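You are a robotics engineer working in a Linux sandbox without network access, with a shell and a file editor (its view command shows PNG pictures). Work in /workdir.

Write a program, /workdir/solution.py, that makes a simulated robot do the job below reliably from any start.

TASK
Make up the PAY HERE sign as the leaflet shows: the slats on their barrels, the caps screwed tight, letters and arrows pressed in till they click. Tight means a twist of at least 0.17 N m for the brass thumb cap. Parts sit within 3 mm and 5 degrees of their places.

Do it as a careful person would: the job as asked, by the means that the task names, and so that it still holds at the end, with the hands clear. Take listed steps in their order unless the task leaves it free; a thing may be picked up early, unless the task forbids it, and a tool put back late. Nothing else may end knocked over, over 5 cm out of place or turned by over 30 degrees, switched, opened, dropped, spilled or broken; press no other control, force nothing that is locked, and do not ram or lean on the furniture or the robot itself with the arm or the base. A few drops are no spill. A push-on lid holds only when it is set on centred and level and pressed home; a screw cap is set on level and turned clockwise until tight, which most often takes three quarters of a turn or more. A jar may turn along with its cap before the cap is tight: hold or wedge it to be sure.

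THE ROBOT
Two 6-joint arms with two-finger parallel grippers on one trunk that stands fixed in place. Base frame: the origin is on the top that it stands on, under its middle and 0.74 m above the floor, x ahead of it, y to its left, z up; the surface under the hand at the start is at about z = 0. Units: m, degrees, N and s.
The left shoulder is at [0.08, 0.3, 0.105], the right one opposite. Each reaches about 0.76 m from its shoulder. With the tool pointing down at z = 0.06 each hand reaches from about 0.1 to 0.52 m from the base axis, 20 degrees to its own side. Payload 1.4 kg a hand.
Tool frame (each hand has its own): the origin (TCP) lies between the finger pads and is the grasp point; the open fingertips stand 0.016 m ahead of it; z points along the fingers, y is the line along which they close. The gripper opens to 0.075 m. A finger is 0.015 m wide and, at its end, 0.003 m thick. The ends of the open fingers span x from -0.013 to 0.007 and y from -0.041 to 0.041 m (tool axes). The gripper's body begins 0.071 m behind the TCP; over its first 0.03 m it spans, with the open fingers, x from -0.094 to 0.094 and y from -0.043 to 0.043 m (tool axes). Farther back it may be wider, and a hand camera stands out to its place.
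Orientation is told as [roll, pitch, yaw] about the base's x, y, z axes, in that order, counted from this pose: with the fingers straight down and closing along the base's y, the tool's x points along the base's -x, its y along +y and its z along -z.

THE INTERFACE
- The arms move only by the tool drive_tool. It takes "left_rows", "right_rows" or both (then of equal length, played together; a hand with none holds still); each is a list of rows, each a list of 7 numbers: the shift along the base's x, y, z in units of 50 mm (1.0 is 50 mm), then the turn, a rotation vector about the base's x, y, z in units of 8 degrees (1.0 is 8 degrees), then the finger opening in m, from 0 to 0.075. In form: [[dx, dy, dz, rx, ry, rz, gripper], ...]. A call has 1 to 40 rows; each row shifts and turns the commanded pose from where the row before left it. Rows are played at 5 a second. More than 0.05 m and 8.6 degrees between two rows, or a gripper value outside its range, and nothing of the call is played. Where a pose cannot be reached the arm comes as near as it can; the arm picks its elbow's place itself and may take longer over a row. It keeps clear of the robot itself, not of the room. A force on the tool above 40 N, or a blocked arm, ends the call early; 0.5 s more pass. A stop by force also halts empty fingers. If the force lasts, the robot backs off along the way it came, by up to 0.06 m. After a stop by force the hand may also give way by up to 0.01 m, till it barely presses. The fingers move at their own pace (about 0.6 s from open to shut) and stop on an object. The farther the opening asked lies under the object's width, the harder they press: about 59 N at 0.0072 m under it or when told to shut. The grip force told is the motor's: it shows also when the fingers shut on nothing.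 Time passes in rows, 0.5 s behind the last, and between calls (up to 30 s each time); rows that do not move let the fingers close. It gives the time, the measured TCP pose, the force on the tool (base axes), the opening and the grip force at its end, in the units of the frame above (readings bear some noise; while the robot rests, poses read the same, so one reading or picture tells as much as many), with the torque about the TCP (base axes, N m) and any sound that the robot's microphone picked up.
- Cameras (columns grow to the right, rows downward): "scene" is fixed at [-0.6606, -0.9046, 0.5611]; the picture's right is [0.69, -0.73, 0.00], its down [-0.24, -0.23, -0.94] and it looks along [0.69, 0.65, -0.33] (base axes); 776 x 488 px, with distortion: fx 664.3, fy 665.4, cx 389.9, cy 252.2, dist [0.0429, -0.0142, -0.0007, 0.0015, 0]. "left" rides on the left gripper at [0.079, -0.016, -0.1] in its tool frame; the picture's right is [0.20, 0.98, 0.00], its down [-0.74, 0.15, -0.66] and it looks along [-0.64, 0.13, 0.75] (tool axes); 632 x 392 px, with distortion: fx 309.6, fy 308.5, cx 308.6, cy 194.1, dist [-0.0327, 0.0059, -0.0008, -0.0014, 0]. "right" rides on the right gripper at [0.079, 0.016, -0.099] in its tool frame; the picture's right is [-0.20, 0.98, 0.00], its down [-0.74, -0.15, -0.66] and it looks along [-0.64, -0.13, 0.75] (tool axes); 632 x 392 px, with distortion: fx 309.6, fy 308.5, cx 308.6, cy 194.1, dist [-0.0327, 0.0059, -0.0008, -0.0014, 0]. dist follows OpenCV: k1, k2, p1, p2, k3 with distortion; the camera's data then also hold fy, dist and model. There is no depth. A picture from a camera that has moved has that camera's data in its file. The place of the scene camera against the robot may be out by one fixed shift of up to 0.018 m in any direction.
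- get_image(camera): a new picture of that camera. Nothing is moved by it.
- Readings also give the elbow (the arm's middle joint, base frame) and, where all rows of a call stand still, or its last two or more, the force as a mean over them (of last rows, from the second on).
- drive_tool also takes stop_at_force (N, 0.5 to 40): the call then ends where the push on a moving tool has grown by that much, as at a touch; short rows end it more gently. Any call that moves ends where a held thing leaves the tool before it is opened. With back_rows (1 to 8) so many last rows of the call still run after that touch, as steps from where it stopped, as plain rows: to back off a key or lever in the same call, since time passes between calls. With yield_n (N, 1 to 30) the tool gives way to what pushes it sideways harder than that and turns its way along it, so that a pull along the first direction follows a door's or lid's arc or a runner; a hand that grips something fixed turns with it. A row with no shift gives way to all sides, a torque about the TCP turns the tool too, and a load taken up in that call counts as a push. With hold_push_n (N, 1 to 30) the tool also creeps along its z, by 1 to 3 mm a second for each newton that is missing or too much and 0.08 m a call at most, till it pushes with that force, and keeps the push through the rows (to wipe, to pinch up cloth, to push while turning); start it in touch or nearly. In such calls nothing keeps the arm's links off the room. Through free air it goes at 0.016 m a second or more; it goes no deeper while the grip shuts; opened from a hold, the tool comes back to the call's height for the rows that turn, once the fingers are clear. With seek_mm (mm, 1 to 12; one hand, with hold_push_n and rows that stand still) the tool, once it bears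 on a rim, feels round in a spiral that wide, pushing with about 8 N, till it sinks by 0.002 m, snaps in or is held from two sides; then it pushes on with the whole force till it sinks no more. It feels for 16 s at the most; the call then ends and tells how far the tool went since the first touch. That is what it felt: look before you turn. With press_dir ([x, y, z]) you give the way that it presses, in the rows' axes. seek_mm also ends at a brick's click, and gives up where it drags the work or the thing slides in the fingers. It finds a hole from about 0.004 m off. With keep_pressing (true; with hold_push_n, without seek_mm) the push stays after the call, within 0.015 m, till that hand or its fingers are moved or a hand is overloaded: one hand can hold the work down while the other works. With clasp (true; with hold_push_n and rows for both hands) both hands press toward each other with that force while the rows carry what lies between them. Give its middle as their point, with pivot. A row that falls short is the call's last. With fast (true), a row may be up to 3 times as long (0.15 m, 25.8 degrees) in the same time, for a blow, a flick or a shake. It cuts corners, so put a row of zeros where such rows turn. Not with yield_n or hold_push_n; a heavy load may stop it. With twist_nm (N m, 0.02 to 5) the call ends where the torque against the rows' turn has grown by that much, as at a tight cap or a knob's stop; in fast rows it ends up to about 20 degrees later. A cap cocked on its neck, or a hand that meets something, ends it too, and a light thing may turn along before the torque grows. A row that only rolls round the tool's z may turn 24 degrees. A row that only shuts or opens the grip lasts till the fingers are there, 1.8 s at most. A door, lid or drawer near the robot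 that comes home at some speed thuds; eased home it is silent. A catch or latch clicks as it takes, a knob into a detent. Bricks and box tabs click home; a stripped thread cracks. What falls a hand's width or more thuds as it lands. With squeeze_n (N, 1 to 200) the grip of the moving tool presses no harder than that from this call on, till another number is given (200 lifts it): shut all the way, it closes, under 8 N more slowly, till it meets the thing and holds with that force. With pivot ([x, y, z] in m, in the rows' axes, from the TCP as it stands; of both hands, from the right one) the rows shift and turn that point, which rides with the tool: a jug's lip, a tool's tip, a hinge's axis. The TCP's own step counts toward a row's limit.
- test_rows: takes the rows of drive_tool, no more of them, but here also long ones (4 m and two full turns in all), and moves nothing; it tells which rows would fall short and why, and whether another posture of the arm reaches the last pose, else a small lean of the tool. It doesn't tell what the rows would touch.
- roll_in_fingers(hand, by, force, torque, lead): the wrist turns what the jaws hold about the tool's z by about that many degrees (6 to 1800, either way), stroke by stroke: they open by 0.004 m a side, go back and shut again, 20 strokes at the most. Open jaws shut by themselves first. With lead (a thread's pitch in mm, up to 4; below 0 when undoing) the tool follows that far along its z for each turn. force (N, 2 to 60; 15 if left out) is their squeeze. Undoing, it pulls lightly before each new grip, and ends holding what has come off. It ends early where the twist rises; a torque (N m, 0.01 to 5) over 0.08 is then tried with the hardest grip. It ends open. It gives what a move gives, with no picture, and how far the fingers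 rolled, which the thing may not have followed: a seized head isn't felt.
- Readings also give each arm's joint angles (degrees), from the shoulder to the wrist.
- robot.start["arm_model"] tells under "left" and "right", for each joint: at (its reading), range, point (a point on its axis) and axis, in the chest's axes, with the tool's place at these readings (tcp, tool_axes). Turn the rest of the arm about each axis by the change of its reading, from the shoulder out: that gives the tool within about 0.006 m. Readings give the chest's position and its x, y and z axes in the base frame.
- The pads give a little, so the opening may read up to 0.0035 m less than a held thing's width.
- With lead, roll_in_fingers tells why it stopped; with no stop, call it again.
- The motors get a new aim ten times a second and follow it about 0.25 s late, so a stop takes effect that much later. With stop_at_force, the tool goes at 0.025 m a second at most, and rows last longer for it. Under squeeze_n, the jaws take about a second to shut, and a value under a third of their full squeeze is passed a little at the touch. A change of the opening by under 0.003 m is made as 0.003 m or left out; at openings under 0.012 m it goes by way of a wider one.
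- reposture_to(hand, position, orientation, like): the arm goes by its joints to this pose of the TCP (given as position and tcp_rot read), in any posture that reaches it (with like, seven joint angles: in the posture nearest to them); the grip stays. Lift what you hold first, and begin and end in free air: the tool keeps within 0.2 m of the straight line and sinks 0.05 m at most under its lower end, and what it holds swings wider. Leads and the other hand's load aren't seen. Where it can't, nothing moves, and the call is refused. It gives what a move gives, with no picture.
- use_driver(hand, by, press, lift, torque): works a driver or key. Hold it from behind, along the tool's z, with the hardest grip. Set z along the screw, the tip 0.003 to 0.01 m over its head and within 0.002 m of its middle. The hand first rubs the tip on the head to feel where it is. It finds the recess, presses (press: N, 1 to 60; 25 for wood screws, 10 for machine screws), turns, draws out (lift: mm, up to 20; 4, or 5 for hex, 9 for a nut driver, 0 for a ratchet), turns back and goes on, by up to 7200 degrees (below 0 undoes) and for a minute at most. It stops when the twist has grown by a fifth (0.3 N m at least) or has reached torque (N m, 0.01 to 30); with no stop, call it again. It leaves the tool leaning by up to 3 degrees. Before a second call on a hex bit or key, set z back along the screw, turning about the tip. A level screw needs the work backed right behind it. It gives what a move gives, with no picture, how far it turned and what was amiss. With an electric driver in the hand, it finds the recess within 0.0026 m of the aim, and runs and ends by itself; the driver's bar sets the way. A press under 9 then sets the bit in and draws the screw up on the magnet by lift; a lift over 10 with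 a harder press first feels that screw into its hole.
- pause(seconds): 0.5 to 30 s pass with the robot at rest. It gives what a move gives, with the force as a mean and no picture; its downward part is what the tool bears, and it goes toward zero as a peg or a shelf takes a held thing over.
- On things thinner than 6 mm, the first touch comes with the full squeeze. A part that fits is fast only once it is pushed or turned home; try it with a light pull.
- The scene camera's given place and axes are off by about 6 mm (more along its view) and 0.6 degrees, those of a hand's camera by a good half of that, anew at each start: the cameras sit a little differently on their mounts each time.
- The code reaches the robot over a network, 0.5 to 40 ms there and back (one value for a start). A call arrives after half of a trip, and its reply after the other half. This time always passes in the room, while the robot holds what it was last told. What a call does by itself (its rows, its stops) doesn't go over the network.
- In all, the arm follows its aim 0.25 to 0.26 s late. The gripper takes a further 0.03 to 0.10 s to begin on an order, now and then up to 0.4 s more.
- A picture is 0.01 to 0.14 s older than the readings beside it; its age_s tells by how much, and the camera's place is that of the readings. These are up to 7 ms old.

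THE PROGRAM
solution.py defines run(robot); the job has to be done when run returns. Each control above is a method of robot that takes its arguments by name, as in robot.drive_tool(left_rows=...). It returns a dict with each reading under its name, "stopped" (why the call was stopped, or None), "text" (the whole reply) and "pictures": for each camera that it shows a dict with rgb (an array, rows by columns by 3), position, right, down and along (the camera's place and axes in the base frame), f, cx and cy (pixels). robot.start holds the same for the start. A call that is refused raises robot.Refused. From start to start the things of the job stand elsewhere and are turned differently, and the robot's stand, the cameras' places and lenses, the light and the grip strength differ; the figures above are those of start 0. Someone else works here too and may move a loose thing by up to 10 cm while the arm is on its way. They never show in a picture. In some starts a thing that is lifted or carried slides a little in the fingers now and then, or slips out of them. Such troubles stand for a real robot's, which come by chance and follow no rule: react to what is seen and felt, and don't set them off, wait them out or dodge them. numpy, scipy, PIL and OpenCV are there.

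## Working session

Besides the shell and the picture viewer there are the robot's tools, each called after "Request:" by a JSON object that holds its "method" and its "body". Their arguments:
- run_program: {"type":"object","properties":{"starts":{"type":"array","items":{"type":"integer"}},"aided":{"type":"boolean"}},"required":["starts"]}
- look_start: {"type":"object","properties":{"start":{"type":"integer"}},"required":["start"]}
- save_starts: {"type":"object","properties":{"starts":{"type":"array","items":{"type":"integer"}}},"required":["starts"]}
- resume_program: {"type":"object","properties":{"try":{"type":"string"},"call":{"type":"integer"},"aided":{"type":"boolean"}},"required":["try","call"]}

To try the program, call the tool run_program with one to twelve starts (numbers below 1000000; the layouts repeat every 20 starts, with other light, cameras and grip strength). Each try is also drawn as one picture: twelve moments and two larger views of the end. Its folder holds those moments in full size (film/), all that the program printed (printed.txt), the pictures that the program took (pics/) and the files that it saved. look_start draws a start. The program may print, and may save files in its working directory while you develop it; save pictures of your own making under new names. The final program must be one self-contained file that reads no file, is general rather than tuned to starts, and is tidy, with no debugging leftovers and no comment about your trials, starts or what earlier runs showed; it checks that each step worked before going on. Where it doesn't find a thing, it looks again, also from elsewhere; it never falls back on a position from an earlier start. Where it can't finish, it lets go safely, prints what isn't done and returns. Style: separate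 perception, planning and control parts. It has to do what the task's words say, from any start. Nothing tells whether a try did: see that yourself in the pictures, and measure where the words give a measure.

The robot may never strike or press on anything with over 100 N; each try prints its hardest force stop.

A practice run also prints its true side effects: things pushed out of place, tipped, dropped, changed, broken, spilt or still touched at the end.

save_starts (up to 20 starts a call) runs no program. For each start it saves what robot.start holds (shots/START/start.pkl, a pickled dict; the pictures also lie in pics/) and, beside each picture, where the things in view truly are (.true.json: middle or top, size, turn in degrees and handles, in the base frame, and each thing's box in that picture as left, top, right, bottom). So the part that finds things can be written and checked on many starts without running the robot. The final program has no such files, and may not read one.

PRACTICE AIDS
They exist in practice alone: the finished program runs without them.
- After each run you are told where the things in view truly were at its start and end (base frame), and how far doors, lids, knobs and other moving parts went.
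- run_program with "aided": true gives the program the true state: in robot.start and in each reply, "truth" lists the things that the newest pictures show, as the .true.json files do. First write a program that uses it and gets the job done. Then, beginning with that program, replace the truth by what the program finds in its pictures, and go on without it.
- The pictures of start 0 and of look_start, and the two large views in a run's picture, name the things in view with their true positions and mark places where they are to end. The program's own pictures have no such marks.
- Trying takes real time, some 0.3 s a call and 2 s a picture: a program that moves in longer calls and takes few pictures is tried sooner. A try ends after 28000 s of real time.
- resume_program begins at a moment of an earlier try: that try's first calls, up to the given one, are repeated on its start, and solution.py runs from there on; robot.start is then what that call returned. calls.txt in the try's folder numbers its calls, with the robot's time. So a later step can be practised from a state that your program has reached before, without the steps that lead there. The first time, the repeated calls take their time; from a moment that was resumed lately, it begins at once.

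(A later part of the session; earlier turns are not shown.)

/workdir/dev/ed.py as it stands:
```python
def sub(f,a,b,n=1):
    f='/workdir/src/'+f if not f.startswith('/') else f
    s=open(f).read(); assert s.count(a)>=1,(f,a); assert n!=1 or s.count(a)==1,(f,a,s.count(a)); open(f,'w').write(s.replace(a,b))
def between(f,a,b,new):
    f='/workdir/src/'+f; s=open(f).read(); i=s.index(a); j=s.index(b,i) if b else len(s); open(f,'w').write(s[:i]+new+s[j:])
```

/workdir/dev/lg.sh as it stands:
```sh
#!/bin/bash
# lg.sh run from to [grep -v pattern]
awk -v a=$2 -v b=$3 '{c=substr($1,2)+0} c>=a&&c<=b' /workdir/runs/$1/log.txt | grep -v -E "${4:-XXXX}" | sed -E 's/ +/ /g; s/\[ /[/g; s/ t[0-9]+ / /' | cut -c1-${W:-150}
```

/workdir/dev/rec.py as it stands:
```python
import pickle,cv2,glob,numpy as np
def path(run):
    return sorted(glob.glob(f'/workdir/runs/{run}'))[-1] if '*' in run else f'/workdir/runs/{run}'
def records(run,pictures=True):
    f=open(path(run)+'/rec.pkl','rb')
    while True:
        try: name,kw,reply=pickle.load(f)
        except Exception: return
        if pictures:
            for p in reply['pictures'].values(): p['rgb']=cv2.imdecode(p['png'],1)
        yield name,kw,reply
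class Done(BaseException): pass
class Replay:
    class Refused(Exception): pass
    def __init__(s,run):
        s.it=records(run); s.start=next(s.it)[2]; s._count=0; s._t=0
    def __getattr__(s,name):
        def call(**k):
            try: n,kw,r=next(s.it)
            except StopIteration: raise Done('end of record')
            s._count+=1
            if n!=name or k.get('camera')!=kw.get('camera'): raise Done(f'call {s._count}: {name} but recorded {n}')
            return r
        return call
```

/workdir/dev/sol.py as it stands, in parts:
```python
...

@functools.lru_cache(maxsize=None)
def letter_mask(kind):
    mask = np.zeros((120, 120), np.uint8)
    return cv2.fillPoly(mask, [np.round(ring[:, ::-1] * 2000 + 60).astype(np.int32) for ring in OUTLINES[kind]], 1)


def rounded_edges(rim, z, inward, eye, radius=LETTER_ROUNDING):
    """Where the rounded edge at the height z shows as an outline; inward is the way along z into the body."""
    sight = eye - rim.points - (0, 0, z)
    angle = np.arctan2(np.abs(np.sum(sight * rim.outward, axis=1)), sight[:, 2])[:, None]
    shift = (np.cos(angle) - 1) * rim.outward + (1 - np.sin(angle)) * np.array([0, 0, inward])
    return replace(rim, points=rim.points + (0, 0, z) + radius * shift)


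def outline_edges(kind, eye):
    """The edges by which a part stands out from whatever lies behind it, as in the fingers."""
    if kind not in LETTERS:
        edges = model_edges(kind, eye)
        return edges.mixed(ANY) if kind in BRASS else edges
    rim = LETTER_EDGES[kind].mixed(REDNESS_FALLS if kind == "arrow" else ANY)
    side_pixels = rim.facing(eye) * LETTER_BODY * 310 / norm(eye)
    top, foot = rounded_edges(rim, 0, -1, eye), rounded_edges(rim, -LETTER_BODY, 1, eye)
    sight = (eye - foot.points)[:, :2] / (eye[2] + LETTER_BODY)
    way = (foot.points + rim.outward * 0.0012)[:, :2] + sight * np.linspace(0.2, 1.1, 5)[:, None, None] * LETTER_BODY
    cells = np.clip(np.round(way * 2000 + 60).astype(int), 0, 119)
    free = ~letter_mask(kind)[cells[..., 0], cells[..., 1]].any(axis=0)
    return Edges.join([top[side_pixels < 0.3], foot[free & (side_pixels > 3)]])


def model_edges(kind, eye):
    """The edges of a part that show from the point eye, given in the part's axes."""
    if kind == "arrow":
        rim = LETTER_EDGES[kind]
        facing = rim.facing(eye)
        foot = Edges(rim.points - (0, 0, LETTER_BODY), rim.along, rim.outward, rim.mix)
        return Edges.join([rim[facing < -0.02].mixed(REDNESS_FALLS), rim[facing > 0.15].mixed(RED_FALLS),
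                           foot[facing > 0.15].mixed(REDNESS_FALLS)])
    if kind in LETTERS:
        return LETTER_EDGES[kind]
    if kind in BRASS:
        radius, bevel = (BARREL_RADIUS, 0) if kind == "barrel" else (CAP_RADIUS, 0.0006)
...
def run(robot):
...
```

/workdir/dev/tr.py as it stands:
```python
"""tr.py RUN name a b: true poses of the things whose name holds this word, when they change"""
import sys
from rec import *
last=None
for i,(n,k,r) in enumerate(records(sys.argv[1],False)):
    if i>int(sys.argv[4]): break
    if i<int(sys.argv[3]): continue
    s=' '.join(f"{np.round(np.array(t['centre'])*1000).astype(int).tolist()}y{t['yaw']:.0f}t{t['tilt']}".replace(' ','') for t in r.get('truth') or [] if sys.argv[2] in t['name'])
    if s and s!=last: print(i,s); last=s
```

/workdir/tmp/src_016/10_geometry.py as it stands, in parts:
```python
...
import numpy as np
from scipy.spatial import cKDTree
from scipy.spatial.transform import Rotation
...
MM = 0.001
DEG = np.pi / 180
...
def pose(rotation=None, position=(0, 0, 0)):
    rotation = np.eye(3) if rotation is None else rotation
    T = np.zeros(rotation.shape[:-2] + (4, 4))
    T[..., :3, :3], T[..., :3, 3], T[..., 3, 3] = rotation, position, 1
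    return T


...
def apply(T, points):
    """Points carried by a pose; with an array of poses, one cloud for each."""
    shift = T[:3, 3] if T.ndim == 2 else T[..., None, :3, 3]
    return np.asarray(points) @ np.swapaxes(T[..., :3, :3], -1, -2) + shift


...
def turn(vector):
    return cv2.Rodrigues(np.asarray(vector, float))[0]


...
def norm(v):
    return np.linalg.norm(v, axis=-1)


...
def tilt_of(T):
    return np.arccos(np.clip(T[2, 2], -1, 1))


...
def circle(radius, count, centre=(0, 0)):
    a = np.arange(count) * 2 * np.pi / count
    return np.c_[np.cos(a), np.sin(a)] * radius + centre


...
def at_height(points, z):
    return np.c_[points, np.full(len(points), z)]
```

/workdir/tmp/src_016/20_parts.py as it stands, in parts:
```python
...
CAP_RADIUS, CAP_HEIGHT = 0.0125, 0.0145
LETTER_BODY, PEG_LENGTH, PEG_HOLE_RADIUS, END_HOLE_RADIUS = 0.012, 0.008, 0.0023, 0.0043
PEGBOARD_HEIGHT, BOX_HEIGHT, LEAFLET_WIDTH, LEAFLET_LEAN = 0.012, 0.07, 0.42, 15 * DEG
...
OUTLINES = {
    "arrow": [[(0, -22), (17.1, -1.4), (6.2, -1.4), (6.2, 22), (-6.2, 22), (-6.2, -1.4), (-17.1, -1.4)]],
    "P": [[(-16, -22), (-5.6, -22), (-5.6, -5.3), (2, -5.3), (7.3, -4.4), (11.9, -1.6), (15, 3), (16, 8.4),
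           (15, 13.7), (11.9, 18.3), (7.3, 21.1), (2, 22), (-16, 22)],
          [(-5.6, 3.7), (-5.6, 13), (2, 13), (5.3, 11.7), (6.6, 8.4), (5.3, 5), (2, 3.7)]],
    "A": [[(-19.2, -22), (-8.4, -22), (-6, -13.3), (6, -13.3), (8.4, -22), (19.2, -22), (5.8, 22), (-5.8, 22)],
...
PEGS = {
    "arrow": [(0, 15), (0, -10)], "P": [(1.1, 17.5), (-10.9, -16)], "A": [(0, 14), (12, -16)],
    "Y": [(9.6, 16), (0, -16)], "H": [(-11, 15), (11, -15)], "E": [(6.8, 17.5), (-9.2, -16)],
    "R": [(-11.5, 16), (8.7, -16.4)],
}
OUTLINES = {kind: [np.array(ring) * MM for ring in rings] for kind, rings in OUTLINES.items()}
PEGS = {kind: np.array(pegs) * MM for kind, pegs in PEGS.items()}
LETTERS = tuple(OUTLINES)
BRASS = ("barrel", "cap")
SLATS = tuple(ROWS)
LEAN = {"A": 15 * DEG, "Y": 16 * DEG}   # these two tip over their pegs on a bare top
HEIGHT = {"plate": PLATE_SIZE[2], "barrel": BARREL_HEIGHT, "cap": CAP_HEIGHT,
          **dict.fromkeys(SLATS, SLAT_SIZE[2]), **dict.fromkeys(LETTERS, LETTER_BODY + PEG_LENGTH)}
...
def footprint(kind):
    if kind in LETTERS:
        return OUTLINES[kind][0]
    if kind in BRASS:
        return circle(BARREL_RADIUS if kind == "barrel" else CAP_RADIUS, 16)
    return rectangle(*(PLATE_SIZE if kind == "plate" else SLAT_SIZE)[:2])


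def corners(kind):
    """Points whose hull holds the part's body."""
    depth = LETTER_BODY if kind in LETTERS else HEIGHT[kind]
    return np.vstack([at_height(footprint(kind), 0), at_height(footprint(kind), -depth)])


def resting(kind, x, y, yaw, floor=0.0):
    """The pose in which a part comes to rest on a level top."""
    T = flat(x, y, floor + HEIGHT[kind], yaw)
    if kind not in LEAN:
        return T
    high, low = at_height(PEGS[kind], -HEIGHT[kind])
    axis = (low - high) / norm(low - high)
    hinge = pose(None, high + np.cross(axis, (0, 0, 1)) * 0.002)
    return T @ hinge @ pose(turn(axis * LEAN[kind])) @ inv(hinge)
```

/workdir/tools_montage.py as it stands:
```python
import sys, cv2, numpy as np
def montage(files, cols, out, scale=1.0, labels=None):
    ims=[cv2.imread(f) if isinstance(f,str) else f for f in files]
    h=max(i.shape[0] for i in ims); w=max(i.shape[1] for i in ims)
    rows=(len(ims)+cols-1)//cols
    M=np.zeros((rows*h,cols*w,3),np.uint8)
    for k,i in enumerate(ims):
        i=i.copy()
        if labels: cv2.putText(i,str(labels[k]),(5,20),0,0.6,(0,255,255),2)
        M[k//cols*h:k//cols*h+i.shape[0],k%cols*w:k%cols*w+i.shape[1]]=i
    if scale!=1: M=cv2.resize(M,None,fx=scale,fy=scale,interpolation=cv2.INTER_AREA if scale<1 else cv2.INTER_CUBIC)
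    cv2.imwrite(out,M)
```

```bash
cd /workdir/dev; cat calls.py; python3 calls.py 016_start22 59 63 | cut -c1-250; grep -h "slipped\|SLID" ../runs/01[246]_start*/log.txt | wc -l; for r in ../runs/01[246]_start*; do grep -H "SETBACK the part slipped" $r/log.txt | sed 's/.*runs.//; s/.log.txt//; s/SETBACK.*//' ; done | tr '\n' ';'
```

```text
"""calls.py RUN a b: the calls with the readings of the hand that moved"""
import sys
from rec import *
np.set_printoptions(precision=1,suppress=True,linewidth=200)
for i,(n,k,r) in enumerate(records(sys.argv[1],False)):
    if i>int(sys.argv[3]): break
    if i<int(sys.argv[2]): continue
    if n=='get_image': print(i,'pic',k['camera']); continue
    h='left' if 'left_rows' in k else 'right'; rows=np.array(k[h+'_rows']); o={a:b for a,b in k.items() if 'rows' not in a and a!='press_dir'}
    print(i,h[0],len(rows),'d',np.round(rows[:,:3].sum(0)*50).astype(int),np.round(rows[:,3:6].sum(0)*8).astype(int),f'g{rows[-1,6]*1000:.0f}',o or '','->',np.round(np.array(r[h+'_position'])*1000).astype(int),np.round(r[h+'_tcp_rot']).astype(int),f"w{r[h+'_width']*1000:.1f} gf{r[h+'_grasp_force']:.0f}",'F',np.round(r[h+'_ft_force']).astype(int),r.get('heard',''),(r['stopped'] or '')[:40])
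59 l 1 d [0 0 0] [0 0 0] g0  -> [125 -14  28] [-2  1  7] w18.7 gf57 F [ 0 -1  1]  
60 l 4 d [ 0  0 22] [0 0 0] g0  -> [124 -13  47] [-1  1  7] w18.7 gf57 F [ 0  0 -1]  
61 pic left
62 l 6 d [151  25  63] [ 0  0 36] g0  -> [275  11 116] [-1  1 42] w0.0 gf43 F [-2  1 -1]  stopped in row 6 (left hand): the held t
63 l 1 d [0 0 0] [0 0 0] g12  -> [275  11 116] [-1  1 42] w12.1 gf0 F [0 1 0]  
33
012_start5:c112 t146 ;012_start6:c166 t213 ;014_start15:c832 t1397 ;016_start21:c127 t184 ;016_start21:c249 t358 ;016_start21:c301 t441 ;016_start22:c62 t88 ;016_start22:c167 t331 ;016_start29:c367 t557 ;016_start29:c554 t942 ;
```

```bash
cd /workdir/dev; python3 calls.py 016_start22 164 167 | cut -c1-170; echo; python3 calls.py 016_start29 364 367 | cut -c1-170;python3 tr.py 016_start29 cap 364 369 | cut -c1-150; python3 calls.py 016_start29 551 555 | cut -c1-170; python3 tr.py 016_start29 cap 551 560 | cut -c1-150; echo; python3 calls.py 016_start21 124 127 | cut -c1-170; python3 tr.py 016_start21 barrel 125 129 | cut -c1-150; python3 calls.py 016_start21 246 249 | cut -c1-170;  python3 tr.py 016_start21 walnut 246 252 | cut -c1-150;python3 calls.py 016_start21 298 301 | cut -c1-170;  python3 tr.py 016_start21 walnut 298 304 | cut -c1-150
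```

```text
164 r 1 d [0 0 0] [0 0 0] g0  -> [ 203 -232   26] [ -2   4 -18] w17.6 gf57 F [ 1 -2  1]  
165 r 4 d [ 0  0 22] [0 0 0] g0  -> [ 204 -232   45] [ -2   4 -18] w17.6 gf57 F [ 1  1 -1]  
166 pic right
167 r 25 d [ 80 232  64] [ 10   3 182] g0  -> [ 250 -194   80] [ 2  3 49] w0.0 gf44 F [2 1 2]  stopped in row 9 (right hand): the held 

364 r 1 d [0 0 0] [0 0 0] g0  -> [387 -77  22] [  2   0 -67] w23.7 gf51 F [1 0 1]  
365 r 4 d [ 0  0 22] [0 0 0] g0  -> [385 -78  38] [  2   0 -67] w23.7 gf50 F [ 0  0 -1]  
366 pic right
367 r 26 d [-164  152   72] [ -4  -3 188] g0  -> [351 -44  56] [  2  -1 -35] w0.0 gf39 F [ 0 -1  1]  stopped in row 5 (right hand): the held 
364 [142,-219,7]y110t0 [472,-150,7]y-159t0 [387,-84,7]y-77t0 [302,336,57]y12t0
365 [142,-219,7]y110t0 [472,-150,7]y-159t0 [385,-84,23]y-77t1 [302,336,57]y12t0
367 [142,-219,7]y110t0 [472,-150,7]y-159t0 [360,-74,7]y-62t0 [302,336,57]y12t0
551 l 1 d [0 0 0] [0 0 0] g0  -> [ 131 -120   25] [-1  0 13] w23.7 gf50 F [0 0 0]  
552 l 4 d [ 0  0 22] [0 0 0] g0  -> [ 130 -118   43] [ 0  0 14] w23.7 gf51 F [ 0  0 -2]  
553 pic left
554 l 19 d [ 95 457  61] [ 1  1 29] g0  -> [160 -45  97] [-1  0 16] w0.0 gf38 F [ 0  0 -1]  stopped in row 4 (left hand): the held t
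555 l 1 d [0 0 0] [0 0 0] g12  -> [161 -45  97] [-1  0 16] w12.0 gf0 F [0 1 0]  
551 [129,-118,7]y133t0 [223,64,57]y21t0 [301,335,57]y12t0
552 [128,-117,26]y133t1 [223,64,57]y21t0 [301,335,57]y12t0
554 [127,-109,12]y-171t85 [223,64,57]y21t0 [301,335,57]y12t0
559 [127,-109,12]y-171t85 [223,64,57]y21t0 [299,63,57]y-78t0 [301,335,57]y12t0

124 r 1 d [0 0 0] [0 0 0] g0  -> [ 191 -236   26] [  4   1 -20] w17.7 gf53 F [2 1 2]  
125 r 4 d [ 0  0 22] [0 0 0] g0  -> [ 190 -235   46] [  3   1 -20] w17.4 gf52 F [ 0  1 -1]  
126 pic right
127 r 5 d [-21 126   8] [1 3 6] g0  -> [ 173 -115   53] [  3   4 -15] w0.0 gf41 F [-1 -3 -2]  stopped in row 4 (right hand): the held 
125 [277,14,28]y-158t0 [353,14,28]y99t0 [191,-241,29]y92t2 [394,-251,10]y-77t0
127 [277,14,28]y-158t0 [353,14,28]y99t0 [194,-182,10]y97t0 [394,-251,10]y-77t0
246 l 1 d [0 0 0] [0 0 0] g0  -> [359 -84  27] [ -2 -12   0] w55.4 gf53 F [0 1 0]  
247 l 4 d [ 0  0 22] [0 0 0] g0  -> [358 -83  46] [ -2 -12   0] w55.4 gf53 F [ 1 -1 -1]  
248 pic left
249 l 18 d [-80 231  61] [ -2   4 -90] g0  -> [270 -31 115] [  0 -10  -5] w0.0 gf40 F [ 0 -1  0]  stopped in row 4 (left hand): the held t
246 [362,-75,7]y1t0
247 [362,-75,26]y1t0
249 [318,-56,6]y-4t0
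298 l 1 d [0 0 0] [0 0 0] g0  -> [234 -87  26] [ -2  -2 -15] w55.4 gf53 F [0 0 0]  
299 l 4 d [ 0  0 22] [0 0 0] g0  -> [233 -85  40] [ -1  -1 -15] w55.4 gf53 F [ 0  0 -1]  
300 pic left
301 l 19 d [ 45 229  67] [  1  -2 -75] g0  -> [193  27 122] [  0  -1 -70] w0.0 gf38 F [ 2 -1  0]  stopped in row 8 (left hand): the held t
298 [236,-78,6]y-15t0
299 [235,-76,20]y-15t1
301 [197,-2,16]y-55t23
```

```bash
cd /workdir/dev; W=150 ./lg.sh 016_start24 722 756 "track|in_fingers|route"; python3 tr.py 016_start24 arrow 722 756 | cut -c1-150; echo; W=150 ./lg.sh 016_start26 866 910 "track|in_fingers|route";  python3 tr.py 016_start26 arrow 866 910 | cut -c1-150
```

```text
c722 SAID heard: snap
c722 pressed left 20 tilt 9.05 [-1.5 0.2 -2.9] F [-4.5 1.8 20.7] True
c724 PLAN arrow [541.9 449. 19.6] slot 14 left cost 13.92 STAGED tilt -12.00 w 26.30 ROUGH
c726 wider 0.74 0.77
c726 measured arrow (0.74, 1.0, 2) [-1.5 1.7 -0.1 -0.1 0.2 -0.2]
c728 measured arrow (0.88, 1.0, 20) [0.6 -0.9 -0.4 -1.4 -1.7 0.1]
c734 at grasp [-0.3 0.3 0.5 0.1 -0.1 -0.1] F [0. -0.5 0. ]
c735 gripped 25.10 of 26.30 [0.5 -0.2 -1.8 0.1 0. -0.1] F [-1.9 0. 0.2]
c737 feel arrow [-1.6 1.2 4.8 8.5 -6.7 3.8] w 25.10
c737 set down at [430. 180. 20. 0. 0. 150.]
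c739 feel arrow [-0.4 0.2 0.6 -0.9 -0.9 -1. ] w 25.10
c742 down [-0.4 0.1 -2.9 -0.2 0.1 -0.1] F [-1.1 -0.4 -0.7]
c746 wider 0.34 0.58
c746 measured arrow (0.34, 1.0, 15) [3.4 5.4 0.4 -0.1 1.1 -2.9]
c746 SETBACK the arrow is not where it was
c748 SEARCH {'arrow'} left [-40. 4. 98. 80. 35. 110.] doubt 592.76
c751 PLAN arrow [423.3 174.8 19.2] slot 14 left cost 0.78 final tilt 0.00 w 12.40 
c753 wider 0.43 0.57
c753 measured arrow (0.43, 1.0, 33) [2.8 -0.1 -1.3 -2.8 0.6 -10.8]
c753 SETBACK the arrow is not where it was
c755 SEARCH {'arrow'} left [-40. -14. 114. 80. 35. 110.] doubt 716.54
722 [303,294,52]y-91t0 [554,448,10]y-172t0
735 [303,294,52]y-91t0 [554,448,11]y-171t2
736 [303,294,52]y-91t0 [554,448,30]y-171t1
738 [303,294,52]y-91t0 [442,179,40]y154t13
740 [303,294,52]y-91t0 [446,177,24]y153t12
741 [303,294,52]y-91t0 [443,177,21]y153t13
742 [303,294,52]y-91t0 [444,178,15]y153t12
743 [303,294,52]y-91t0 [436,174,9]y150t27

c866 height [-0.5 -0.4 4.3 0.4 0.4 0.2] [4.4 4.2] F [0.7 0.4 4.8]
c869 height [-0.2 -0.9 4.3 0.2 0.2 0.3] [4.3 4.2] F [2.1 -0.5 5.8]
c879 pressed right 20 tilt 8.80 [-0.3 0.7 6. ] F [-1.8 -0.2 19.6] False
c888 SAID stopped in row 17 (right hand): the force on the tool passed its limit at 40 N (the readings are from after the stop); the commanded pose is
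c888 pressed right 30 tilt 8.80 [9.4 13.2 -12. ] F [3.2 2. 0. ] False
c897 pressed right 25 tilt 8.80 [-1. 0.8 -13.7] F [-2.1 -0.4 22.8] False
c904 stalled [2.5 0.7 9.8 0.5 1.3 -0.1] [0.3 -0.8 10.4]
c904 SETBACK something is in the way
c907 PLAN arrow [357.8 -143.4 61.4] slot 14 right cost 1.21 final tilt 0.00 w 44.00 
c909 wider 0.20 0.28
c909 measured arrow (0.2, 0.9, 19) [-3.7 4.6 -1.3 -0.8 -0.3 -5.2]
c909 SETBACK the arrow is not where it was
866 [350,-145,60]y-90t1 [354,47,52]y-90t0
868 [349,-146,60]y-90t1 [354,47,52]y-90t0
870 [349,-146,60]y-90t0 [354,47,52]y-90t0
878 [349,-145,60]y-90t1 [354,47,52]y-90t0
879 [349,-145,60]y-90t4 [354,47,52]y-90t0
880 [349,-146,60]y-90t0 [354,47,52]y-90t0
886 [349,-145,60]y-90t0 [354,47,52]y-90t0
888 [352,-154,59]y-79t27 [354,47,52]y-90t0
894 [352,-154,60]y-78t28 [354,47,52]y-90t0
897 [345,-147,65]y-52t90 [354,47,52]y-90t0
901 [345,-145,65]y-55t90 [354,47,52]y-90t0
905 [345,-145,65]y-54t90 [354,47,52]y-90t0
```

```bash
cd /workdir/dev; python3 - <<'E'
from rec import *
for i,(n,k,r) in enumerate(records('016_start26',False)):
    if i==909:
        for t in r['truth']:
            if 'arrow' in t['name'] or 'a-sh' in t['name']: print(t)
        break
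E
cat showc.py; cat rec.py; cat util.py | head -50; cat tail_rec.py
```

```text
{'name': 'red arrow', 'centre': [0.345, -0.145, 0.065], 'size': [0.034, 0.044, 0.02], 'yaw': -54.0, 'tilt': 90, 'foot_top_z': [0.04, 0.09]}
{'name': 'a-shaped letter', 'centre': [0.353, -0.049, 0.052], 'size': [0.038, 0.044, 0.02], 'yaw': -90.0, 'tilt': 0, 'foot_top_z': [0.042, 0.062]}
{'name': 'red arrow', 'centre': [0.354, 0.047, 0.052], 'size': [0.034, 0.044, 0.02], 'yaw': -90.0, 'tilt': 0, 'foot_top_z': [0.042, 0.062]}
"""showc.py cols scale crop run:call run:call ... -> tmp/a.png ; crop=1 shows the finger region only; fits of that call are overlaid when crop<0"""
import sys,cv2,numpy as np,pickle
sys.path.insert(0,'/workdir')
from tools_montage import montage
from rec import *
from sol import *
cols,scale,crop=int(sys.argv[1]),float(sys.argv[2]),int(sys.argv[3]); want={}
items=[]
for a in sys.argv[4:]:
    run,cs=a.split(':')
    for c in cs.split(','): items.append((run,int(c)))
got={}
for run in {r for r,_ in items}:
    cs={c for r,c in items if r==run}
    for i,(n,k,r) in enumerate(records(run,False)):
        if i in cs:
            if n!='get_image': print('no picture',run,i); continue
            got[run,i]=(k['camera'],r['pictures'][k['camera']])
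def fits(run,c):
    f=open(path(run)+'/fits.pkl','rb')
    while True:
        try: x=pickle.load(f)
        except Exception: return
        if x[0]==c: yield x[1:]
ims=[];labels=[]
for it in items:
    if it not in got: continue
    h,p=got[it]; p['rgb']=cv2.imdecode(p['png'],1); im=cv2.resize(p['rgb'][...,::-1],None,fx=scale,fy=scale,interpolation=cv2.INTER_CUBIC)
    if crop<0:
        v=View(h,p,0.02)
        for kind,X in fits(*it):
            for u in v.project(apply(X,model_edges(kind,inv(X)[:3,3]).points)):
                if np.all(np.abs(u)<2000): cv2.circle(im,tuple(np.round((u+.5)*scale-.5).astype(int)),0 if scale<2.5 else 1,(255,0,255),-1)
    if abs(crop)==1: im=im[int(90*scale):int(250*scale),int(215*scale):int(405*scale)]
    ims.append(np.ascontiguousarray(im[::-1,::-1])); labels.append(f'{it[0][-2:]} c{it[1]}')
montage(ims,cols,'/workdir/tmp/a.png',labels=labels,scale=1)
import pickle,cv2,glob,numpy as np
def path(run):
    return sorted(glob.glob(f'/workdir/runs/{run}'))[-1] if '*' in run else f'/workdir/runs/{run}'
def records(run,pictures=True):
    f=open(path(run)+'/rec.pkl','rb')
    while True:
        try: name,kw,reply=pickle.load(f)
        except Exception: return
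        if pictures:
            for p in reply['pictures'].values(): p['rgb']=cv2.imdecode(p['png'],1)
        yield name,kw,reply
class Done(BaseException): pass
class Replay:
    class Refused(Exception): pass
    def __init__(s,run):
        s.it=records(run); s.start=next(s.it)[2]; s._count=0; s._t=0
    def __getattr__(s,name):
        def call(**k):
            try: n,kw,r=next(s.it)
            except StopIteration: raise Done('end of record')
            s._count+=1
            if n!=name or k.get('camera')!=kw.get('camera'): raise Done(f'call {s._count}: {name} but recorded {n}')
            return r
        return call
import sys,json; sys.path.insert(0,'/workdir')
from sol import *
from rec import *
from tools_montage import montage
np.set_printoptions(precision=2,suppress=True,linewidth=220)
def load_views(run):
    est=Estimator(); out=[]; R=None
    class Rb: pass
    for i,(n,k,r) in enumerate(records(run)):
        if n=='start':
            rb=Rb(); rb.start=r; arms={h:Arm(rb,h,est) for h in HANDS}
        elif 'left_position' in r:
            for h in HANDS:
                if h+'_rows' in k or k.get('hand')==h: arms[h].note(r)
        if n=='get_image' and k['camera'] in HANDS:
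            a=arms[k['camera']]; v=View(a.hand,r['pictures'][a.hand],a.opening,a.lag); a.q=v.q; v.call=i; out.append(v)
    return out
def overlay(view,items,scale=2,mask=None):
    im=cv2.resize(view.rgb[...,::-1].copy(),None,fx=scale,fy=scale,interpolation=cv2.INTER_CUBIC)
    for kind,X,*c in items:
        e=model_edges(kind,inv(X)[:3,3]) if kind else finger_edges(inv(X)[:3,3],view.opening)
        for p in view.project(apply(X,e.points)):
            if abs(p).max()<2000: cv2.circle(im,tuple(np.round(((p+0.5)*scale-0.5)*16).astype(int)),12,c[0] if c else (255,0,255),-1,cv2.LINE_AA,4)
    return im[::-1,::-1].copy()
def truth(start):
    out=[]
    for f in glob.glob(f'/workdir/shots/{start%20}/pics/*.true.json'):
        for t in json.load(open(f))['things']:
            if not any(np.allclose(t['centre'],o['centre'],atol=0.002) for o in out): out.append(t)
    return out
def cal_views(s):
    import pickle
    V=load_views(f'007_start{s}')
    for v,(c,m,w) in zip(V,pickle.load(open(f'/workdir/tmp/cams{s}.pkl','rb'))): v.camera,v.mount,v.white=c,m,w
    return V,pickle.load(open(f'/workdir/tmp/obs{s}.pkl','rb'))[2]
NAMES={'brass barrel':'barrel','brass thumb cap':'cap','red arrow':'arrow','oak slat':'oak','walnut slat':'walnut'}
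def kind_of(n): return NAMES.get(n,n[0].upper() if 'shaped' in n else n)
def gauge(w,s):
    T={kind_of(t['name']):t for t in truth(s)}; a=np.array([complex(*w.estimator.poses[k][:2,3]) for k in SLATS]); b=np.array([complex(*T[k]['centre'][:2]) for k in SLATS])
    f=(b[1]-b[0])/(a[1]-a[0]); f/=abs(f); o=b.mean()-f*a.mean(); return flat(o.real,o.imag,0,np.angle(f))
NEEDED=Counter(s.kind for s in World().slots)

import pickle as _pickle
class _Recorder:
    def __init__(self, robot):
        self._robot, self.start, self.Refused = robot, robot.start, robot.Refused
        self._file = open('rec.pkl', 'wb'); self._count = 0; self._t = 0
        self._save('start', {}, robot.start)
    def _save(self, name, kwargs, reply):
        slim = dict(reply)
        slim['pictures'] = {c: {**{k: v for k, v in p.items() if k != 'rgb'},
                                'png': cv2.imencode('.png', np.ascontiguousarray(p['rgb']), [cv2.IMWRITE_PNG_COMPRESSION, 1])[1]}
                            for c, p in (reply.get('pictures') or {}).items()}
        _pickle.dump((name, kwargs, slim), self._file); self._file.flush()
    def __getattr__(self, name):
        def call(**kwargs):
            reply = getattr(self._robot, name)(**kwargs)
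            self._count += 1; self._t = reply.get('t', getattr(self, '_t', 0))
            self._save(name, kwargs, reply)
            return reply
        return call
```

```bash
cd /workdir/dev; grep -n "measured\|PLAN" ../runs/016_start22/log.txt | sed -n '4,12p' | cut -c1-110; grep "measured cap" ../runs/016_start29/log.txt | tail -3 | cut -c1-100; python3 showc.py 3 2.4 1 016_start24:753,746 016_start26:909 016_start29:677,706 016_start22:161
```

```text
39:c62 t88     SAID stopped in row 6 (left hand): the held thing left the tool; the commanded pose is now the 
103:c127 t268 PLAN barrel [443.5 135.7  20. ] slot 0 left cost 0.80 final tilt 0.00 w 20.00 
106:c130 t280     measured barrel (0.93, 1.0, 15) [ 0.2 -0.3 -0.   1.8  0.4  3.9]
109:c132 t281     measured barrel (0.92, 1.0, 16) [ -0.2  -0.2   0.4  -0.3   0.3 -14.3]
131:c153 t307     measured barrel (0.84, 0.59, 15) [ 0.6 -0.2  0.1  0.5 -0.3 -5.1]
134:c156 t314 PLAN barrel [ 208.8 -230.1   19.9] slot 3 right cost 0.92 final tilt 0.00 w 20.00 
136:c159 t322     measured barrel (0.85, 1.0, 20) [  1.2   1.3  -0.1   1.4   0.6 -17.9]
139:c161 t324     measured barrel (0.84, 1.0, 3) [ -0.   -0.1   0.1   0.2   0.5 -12.4]
145:c167 t331     SAID stopped in row 9 (right hand): the held thing left the tool; the commanded pose is now 
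c545 t933     measured cap (0.93, 1.0, 6) [ -0.   -0.2   0.2  -0.4   0.1 -11.7]
c677 t1249     measured cap (0.13, 1.0, 12) [ 1.3  5.1 -0.1  0.1  0.1  4.8]
c706 t1322     measured cap (0.17, 1.0, 11) [-4.8  0.6  0.   0.4 -0.1  1.6]
```

View /workdir/tmp/a.png

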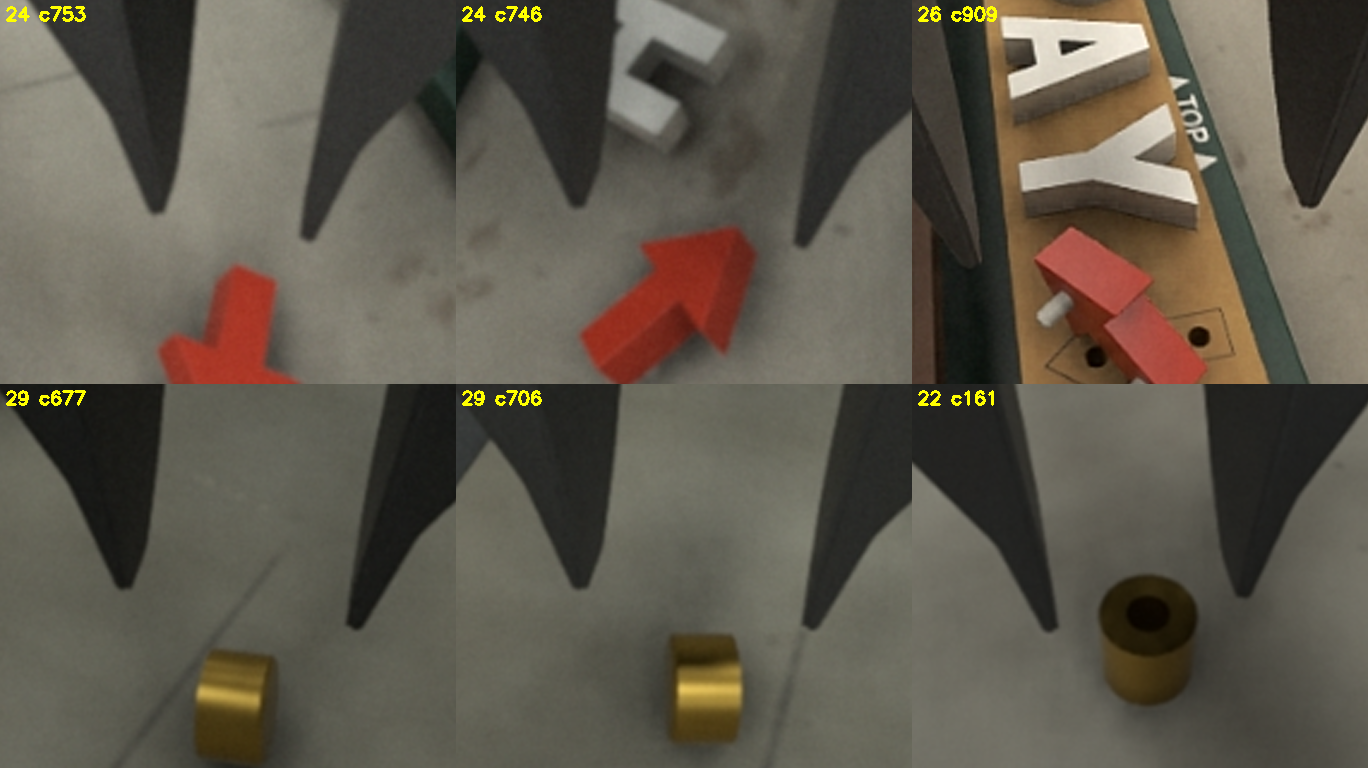

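```bash
cd /workdir/dev && python3 - <<'E'
from ed import *
sub('10_geometry.py','from scipy.spatial import cKDTree','from scipy.spatial import ConvexHull, cKDTree')
f='20_parts.py'
sub(f,'LETTER_BODY, PEG_LENGTH, PEG_HOLE_RADIUS, END_HOLE_RADIUS = 0.012, 0.008, 0.0023, 0.0043','LETTER_BODY, PEG_LENGTH, PEG_RADIUS, PEG_HOLE_RADIUS, END_HOLE_RADIUS = 0.012, 0.008, 0.002, 0.0023, 0.0043')
sub(f,'LEAN = {"A": 15 * DEG, "Y": 16 * DEG}   # these two tip over their pegs on a bare top','LEANING = ("A", "Y")   # these two always tip over their pegs on a bare top')
between(f,'def resting(',None,'''@functools.lru_cache(maxsize=None)
def middle_of(kind):
    """The centre of mass."""
    outer, *holes = (cv2.moments(np.float32(ring / MM)) for ring in OUTLINES.get(kind, [footprint(kind)]))
    area, x, y = (outer[m] - sum(hole[m] for hole in holes) for m in ("m00", "m10", "m01"))
    return np.array([x / area * MM, y / area * MM, corners(kind)[:, 2].mean()])


def extremes(kind):
    """Points whose hull holds the whole part."""
    return np.vstack([corners(kind)] + [at_height(circle(PEG_RADIUS, 8, peg), -HEIGHT[kind]) for peg in PEGS.get(kind, ())])


def laid(kind, down):
    """The pose in which a part touches a top at the height 0 with this direction of its own downward."""
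    axis = np.cross(down, (0, 0, -1)) + (0, 1e-9, 0)
    R = turn(axis / norm(axis) * np.arctan2(norm(axis), -down[2]))
    return pose(R, (*-R[:2] @ middle_of(kind), -np.min(extremes(kind) @ R[2])))


def steadiness(kind, T):
    """By what angle a part that is laid in the pose T can be tipped before it falls over."""
    points = apply(T, extremes(kind))
    support = cv2.convexHull(np.float32(points[points[:, 2] < 0.0002, :2] / MM))
    return np.arctan2(cv2.pointPolygonTest(support, (0, 0), True) * MM, apply(T, middle_of(kind))[2])


@functools.lru_cache(maxsize=None)
def stances(kind):
    """The poses in which a part can rest on a level top, from the most upright one on."""
    faces = np.unique(ConvexHull(extremes(kind)).equations[:, :3].round(4), axis=0)
    poses = [laid(kind, down) for down in faces[np.argsort(faces[:, 2], kind="stable")]]
    return [T for T in poses if steadiness(kind, T) > (0 if tilt_of(T) < 45 * DEG else 4 * DEG)]


def overturn(T):
    """0 for a part that is upright or leans, 1 for one on its side and 2 for one that is upside down."""
    return round(tilt_of(T) / (90 * DEG))


''')
s=open('/workdir/src/20_parts.py').read()
import subprocess
open('/workdir/tmp/x.py','w').write(open('/workdir/src/10_geometry.py').read()+s+'''
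np.set_printoptions(precision=2,suppress=True)
for k in LETTERS+BRASS:
    print(k,middle_of(k)*1000,[(round(tilt_of(T)/DEG),round(np.arctan2(-T[2,1],-T[2,0])/DEG),round(steadiness(k,T)/DEG,1)) for T in stances(k)][:9])
''')
print(subprocess.run(['python3','/workdir/tmp/x.py'],capture_output=True,text=True))
E
grep -n "LEAN\b\|resting(" ../src/*.py
```

```text
CompletedProcess(args=['python3', '/workdir/tmp/x.py'], returncode=0, stdout='arrow [ 0.    0.12 -6.  ] [(0, 0, np.float64(8.1)), (28, -180, np.float64(19.8)), (28, 0, np.float64(19.8)), (55, -140, np.float64(7.0)), (55, -40, np.float64(7.0)), (58, 90, np.float64(4.2)), (90, 155, np.float64(22.0)), (90, -140, np.float64(23.0)), (90, 90, np.float64(15.3))]\nP [-3.43  3.91 -6.  ] [(0, 0, np.float64(6.4)), (26, -20, np.float64(20.3)), (27, 160, np.float64(18.3)), (90, -180, np.float64(25.5)), (90, 90, np.float64(16.7)), (90, -41, np.float64(20.9)), (90, 34, np.float64(6.0)), (180, 0, np.float64(64.5))]\nA [-0.   -2.16 -6.  ] [(15, -158, np.float64(28.2)), (15, -158, np.float64(28.2)), (53, 163, np.float64(11.2)), (63, -90, np.float64(5.4)), (90, 163, np.float64(25.5)), (90, -90, np.float64(16.8)), (90, 90, np.float64(13.5)), (90, 17, np.float64(25.5)), (180, 0, np.float64(64.5))]\nY [ 0.    4.15 -6.  ] [(17, 163, np.float64(30.9)), (58, -17, np.float64(6.1)), (59, -163, np.float64(5.2)), (59, -17, np.float64(5.2)), (63, 90, np.float64(8.0)), (90, -163, np.float64(25.6)), (90, -90, np.float64(11.1)), (90, 90, np.float64(18.6)), (90, -17, np.float64(25.6))]\nH [ 0.  0. -6.] [(0, 0, np.float64(8.0)), (18, -144, np.float64(11.6)), (18, 36, np.float64(11.6)), (90, -180, np.float64(20.2)), (90, -90, np.float64(15.3)), (90, 90, np.float64(15.3)), (90, 0, np.float64(20.2)), (180, 0, np.float64(69.8))]\nE [-2.13  0.   -6.  ]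 [(0, 0, np.float64(5.6)), (20, -26, np.float64(10.6)), (23, 154, np.float64(17.3)), (63, -90, np.float64(4.3)), (90, -180, np.float64(26.1)), (90, -90, np.float64(15.3)), (90, 90, np.float64(15.3)), (90, 0, np.float64(20.0)), (180, 0, np.float64(63.9))]\nR [-2.13  0.78 -6.  ] [(0, 0, np.float64(7.5)), (19, -148, np.float64(12.9)), (23, 32, np.float64(15.6)), (90, -180, np.float64(22.2)), (90, -90, np.float64(14.8)), (90, 90, np.float64(9.4)), (90, 59, np.float64(6.1)), (90, 3, np.float64(18.6)), (180, 0, np.float64(67.8))]\nbarrel [ -0.   0. -10.] [(0, 0, np.float64(44.4)), (90, -169, np.float64(11.2)), (90, 169, np.float64(11.2)), (90, -146, np.float64(11.2)), (90, 146, np.float64(11.2)), (90, -124, np.float64(11.2)), (90, 124, np.float64(11.2)), (90, -101, np.float64(11.2)), (90, 101, np.float64(11.2))]\ncap [ 0.    0.   -7.25] [(0, 0, np.float64(59.4)), (90, -169, np.float64(11.2)), (90, 169, np.float64(11.2)), (90, -146, np.float64(11.2)), (90, 146, np.float64(11.2)), (90, -124, np.float64(11.2)), (90, 124, np.float64(11.2)), (90, -101, np.float64(11.2)), (90, 101, np.float64(11.2))]\n', stderr='')
../src/20_parts.py:14:PEGBOARD_HEIGHT, BOX_HEIGHT, LEAFLET_WIDTH, LEAFLET_LEAN = 0.012, 0.07, 0.42, 15 * DEG
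../src/50_finding.py:178:        way = (1, 0, 0) if (eye - corner)[1] * side > 0 else (np.sin(LEAFLET_LEAN), 0, np.cos(LEAFLET_LEAN))
../src/50_finding.py:225:        heights[under] = np.minimum(0.02 + behind[under] / np.tan(LEAFLET_LEAN), 0.35)
../src/50_finding.py:307:    fit = fit_edges(view, edges_from, start, spread(5, 0.6 * give, max(3 * (kind in LEAN), 0.7 * np.sqrt(give)), 8), cover, (3, 2, 1.5))
../src/50_finding.py:343:    steady = fit_from(last, anchor, np.array([1, 0.4, 0.6, 0.6, 1.5 if kind in SLATS + tuple(LEAN) else 0.7, 0.8]) if firm else loose)
../src/55_world.py:114:        poses = [resting(kind, x, y, yaw, floor)]
../src/55_world.py:115:        if kind in LEAN:
../src/60_planning.py:219:        rested = places[::same] @ resting(slot.kind, 0, 0, 0, -HEIGHT[slot.kind])
```

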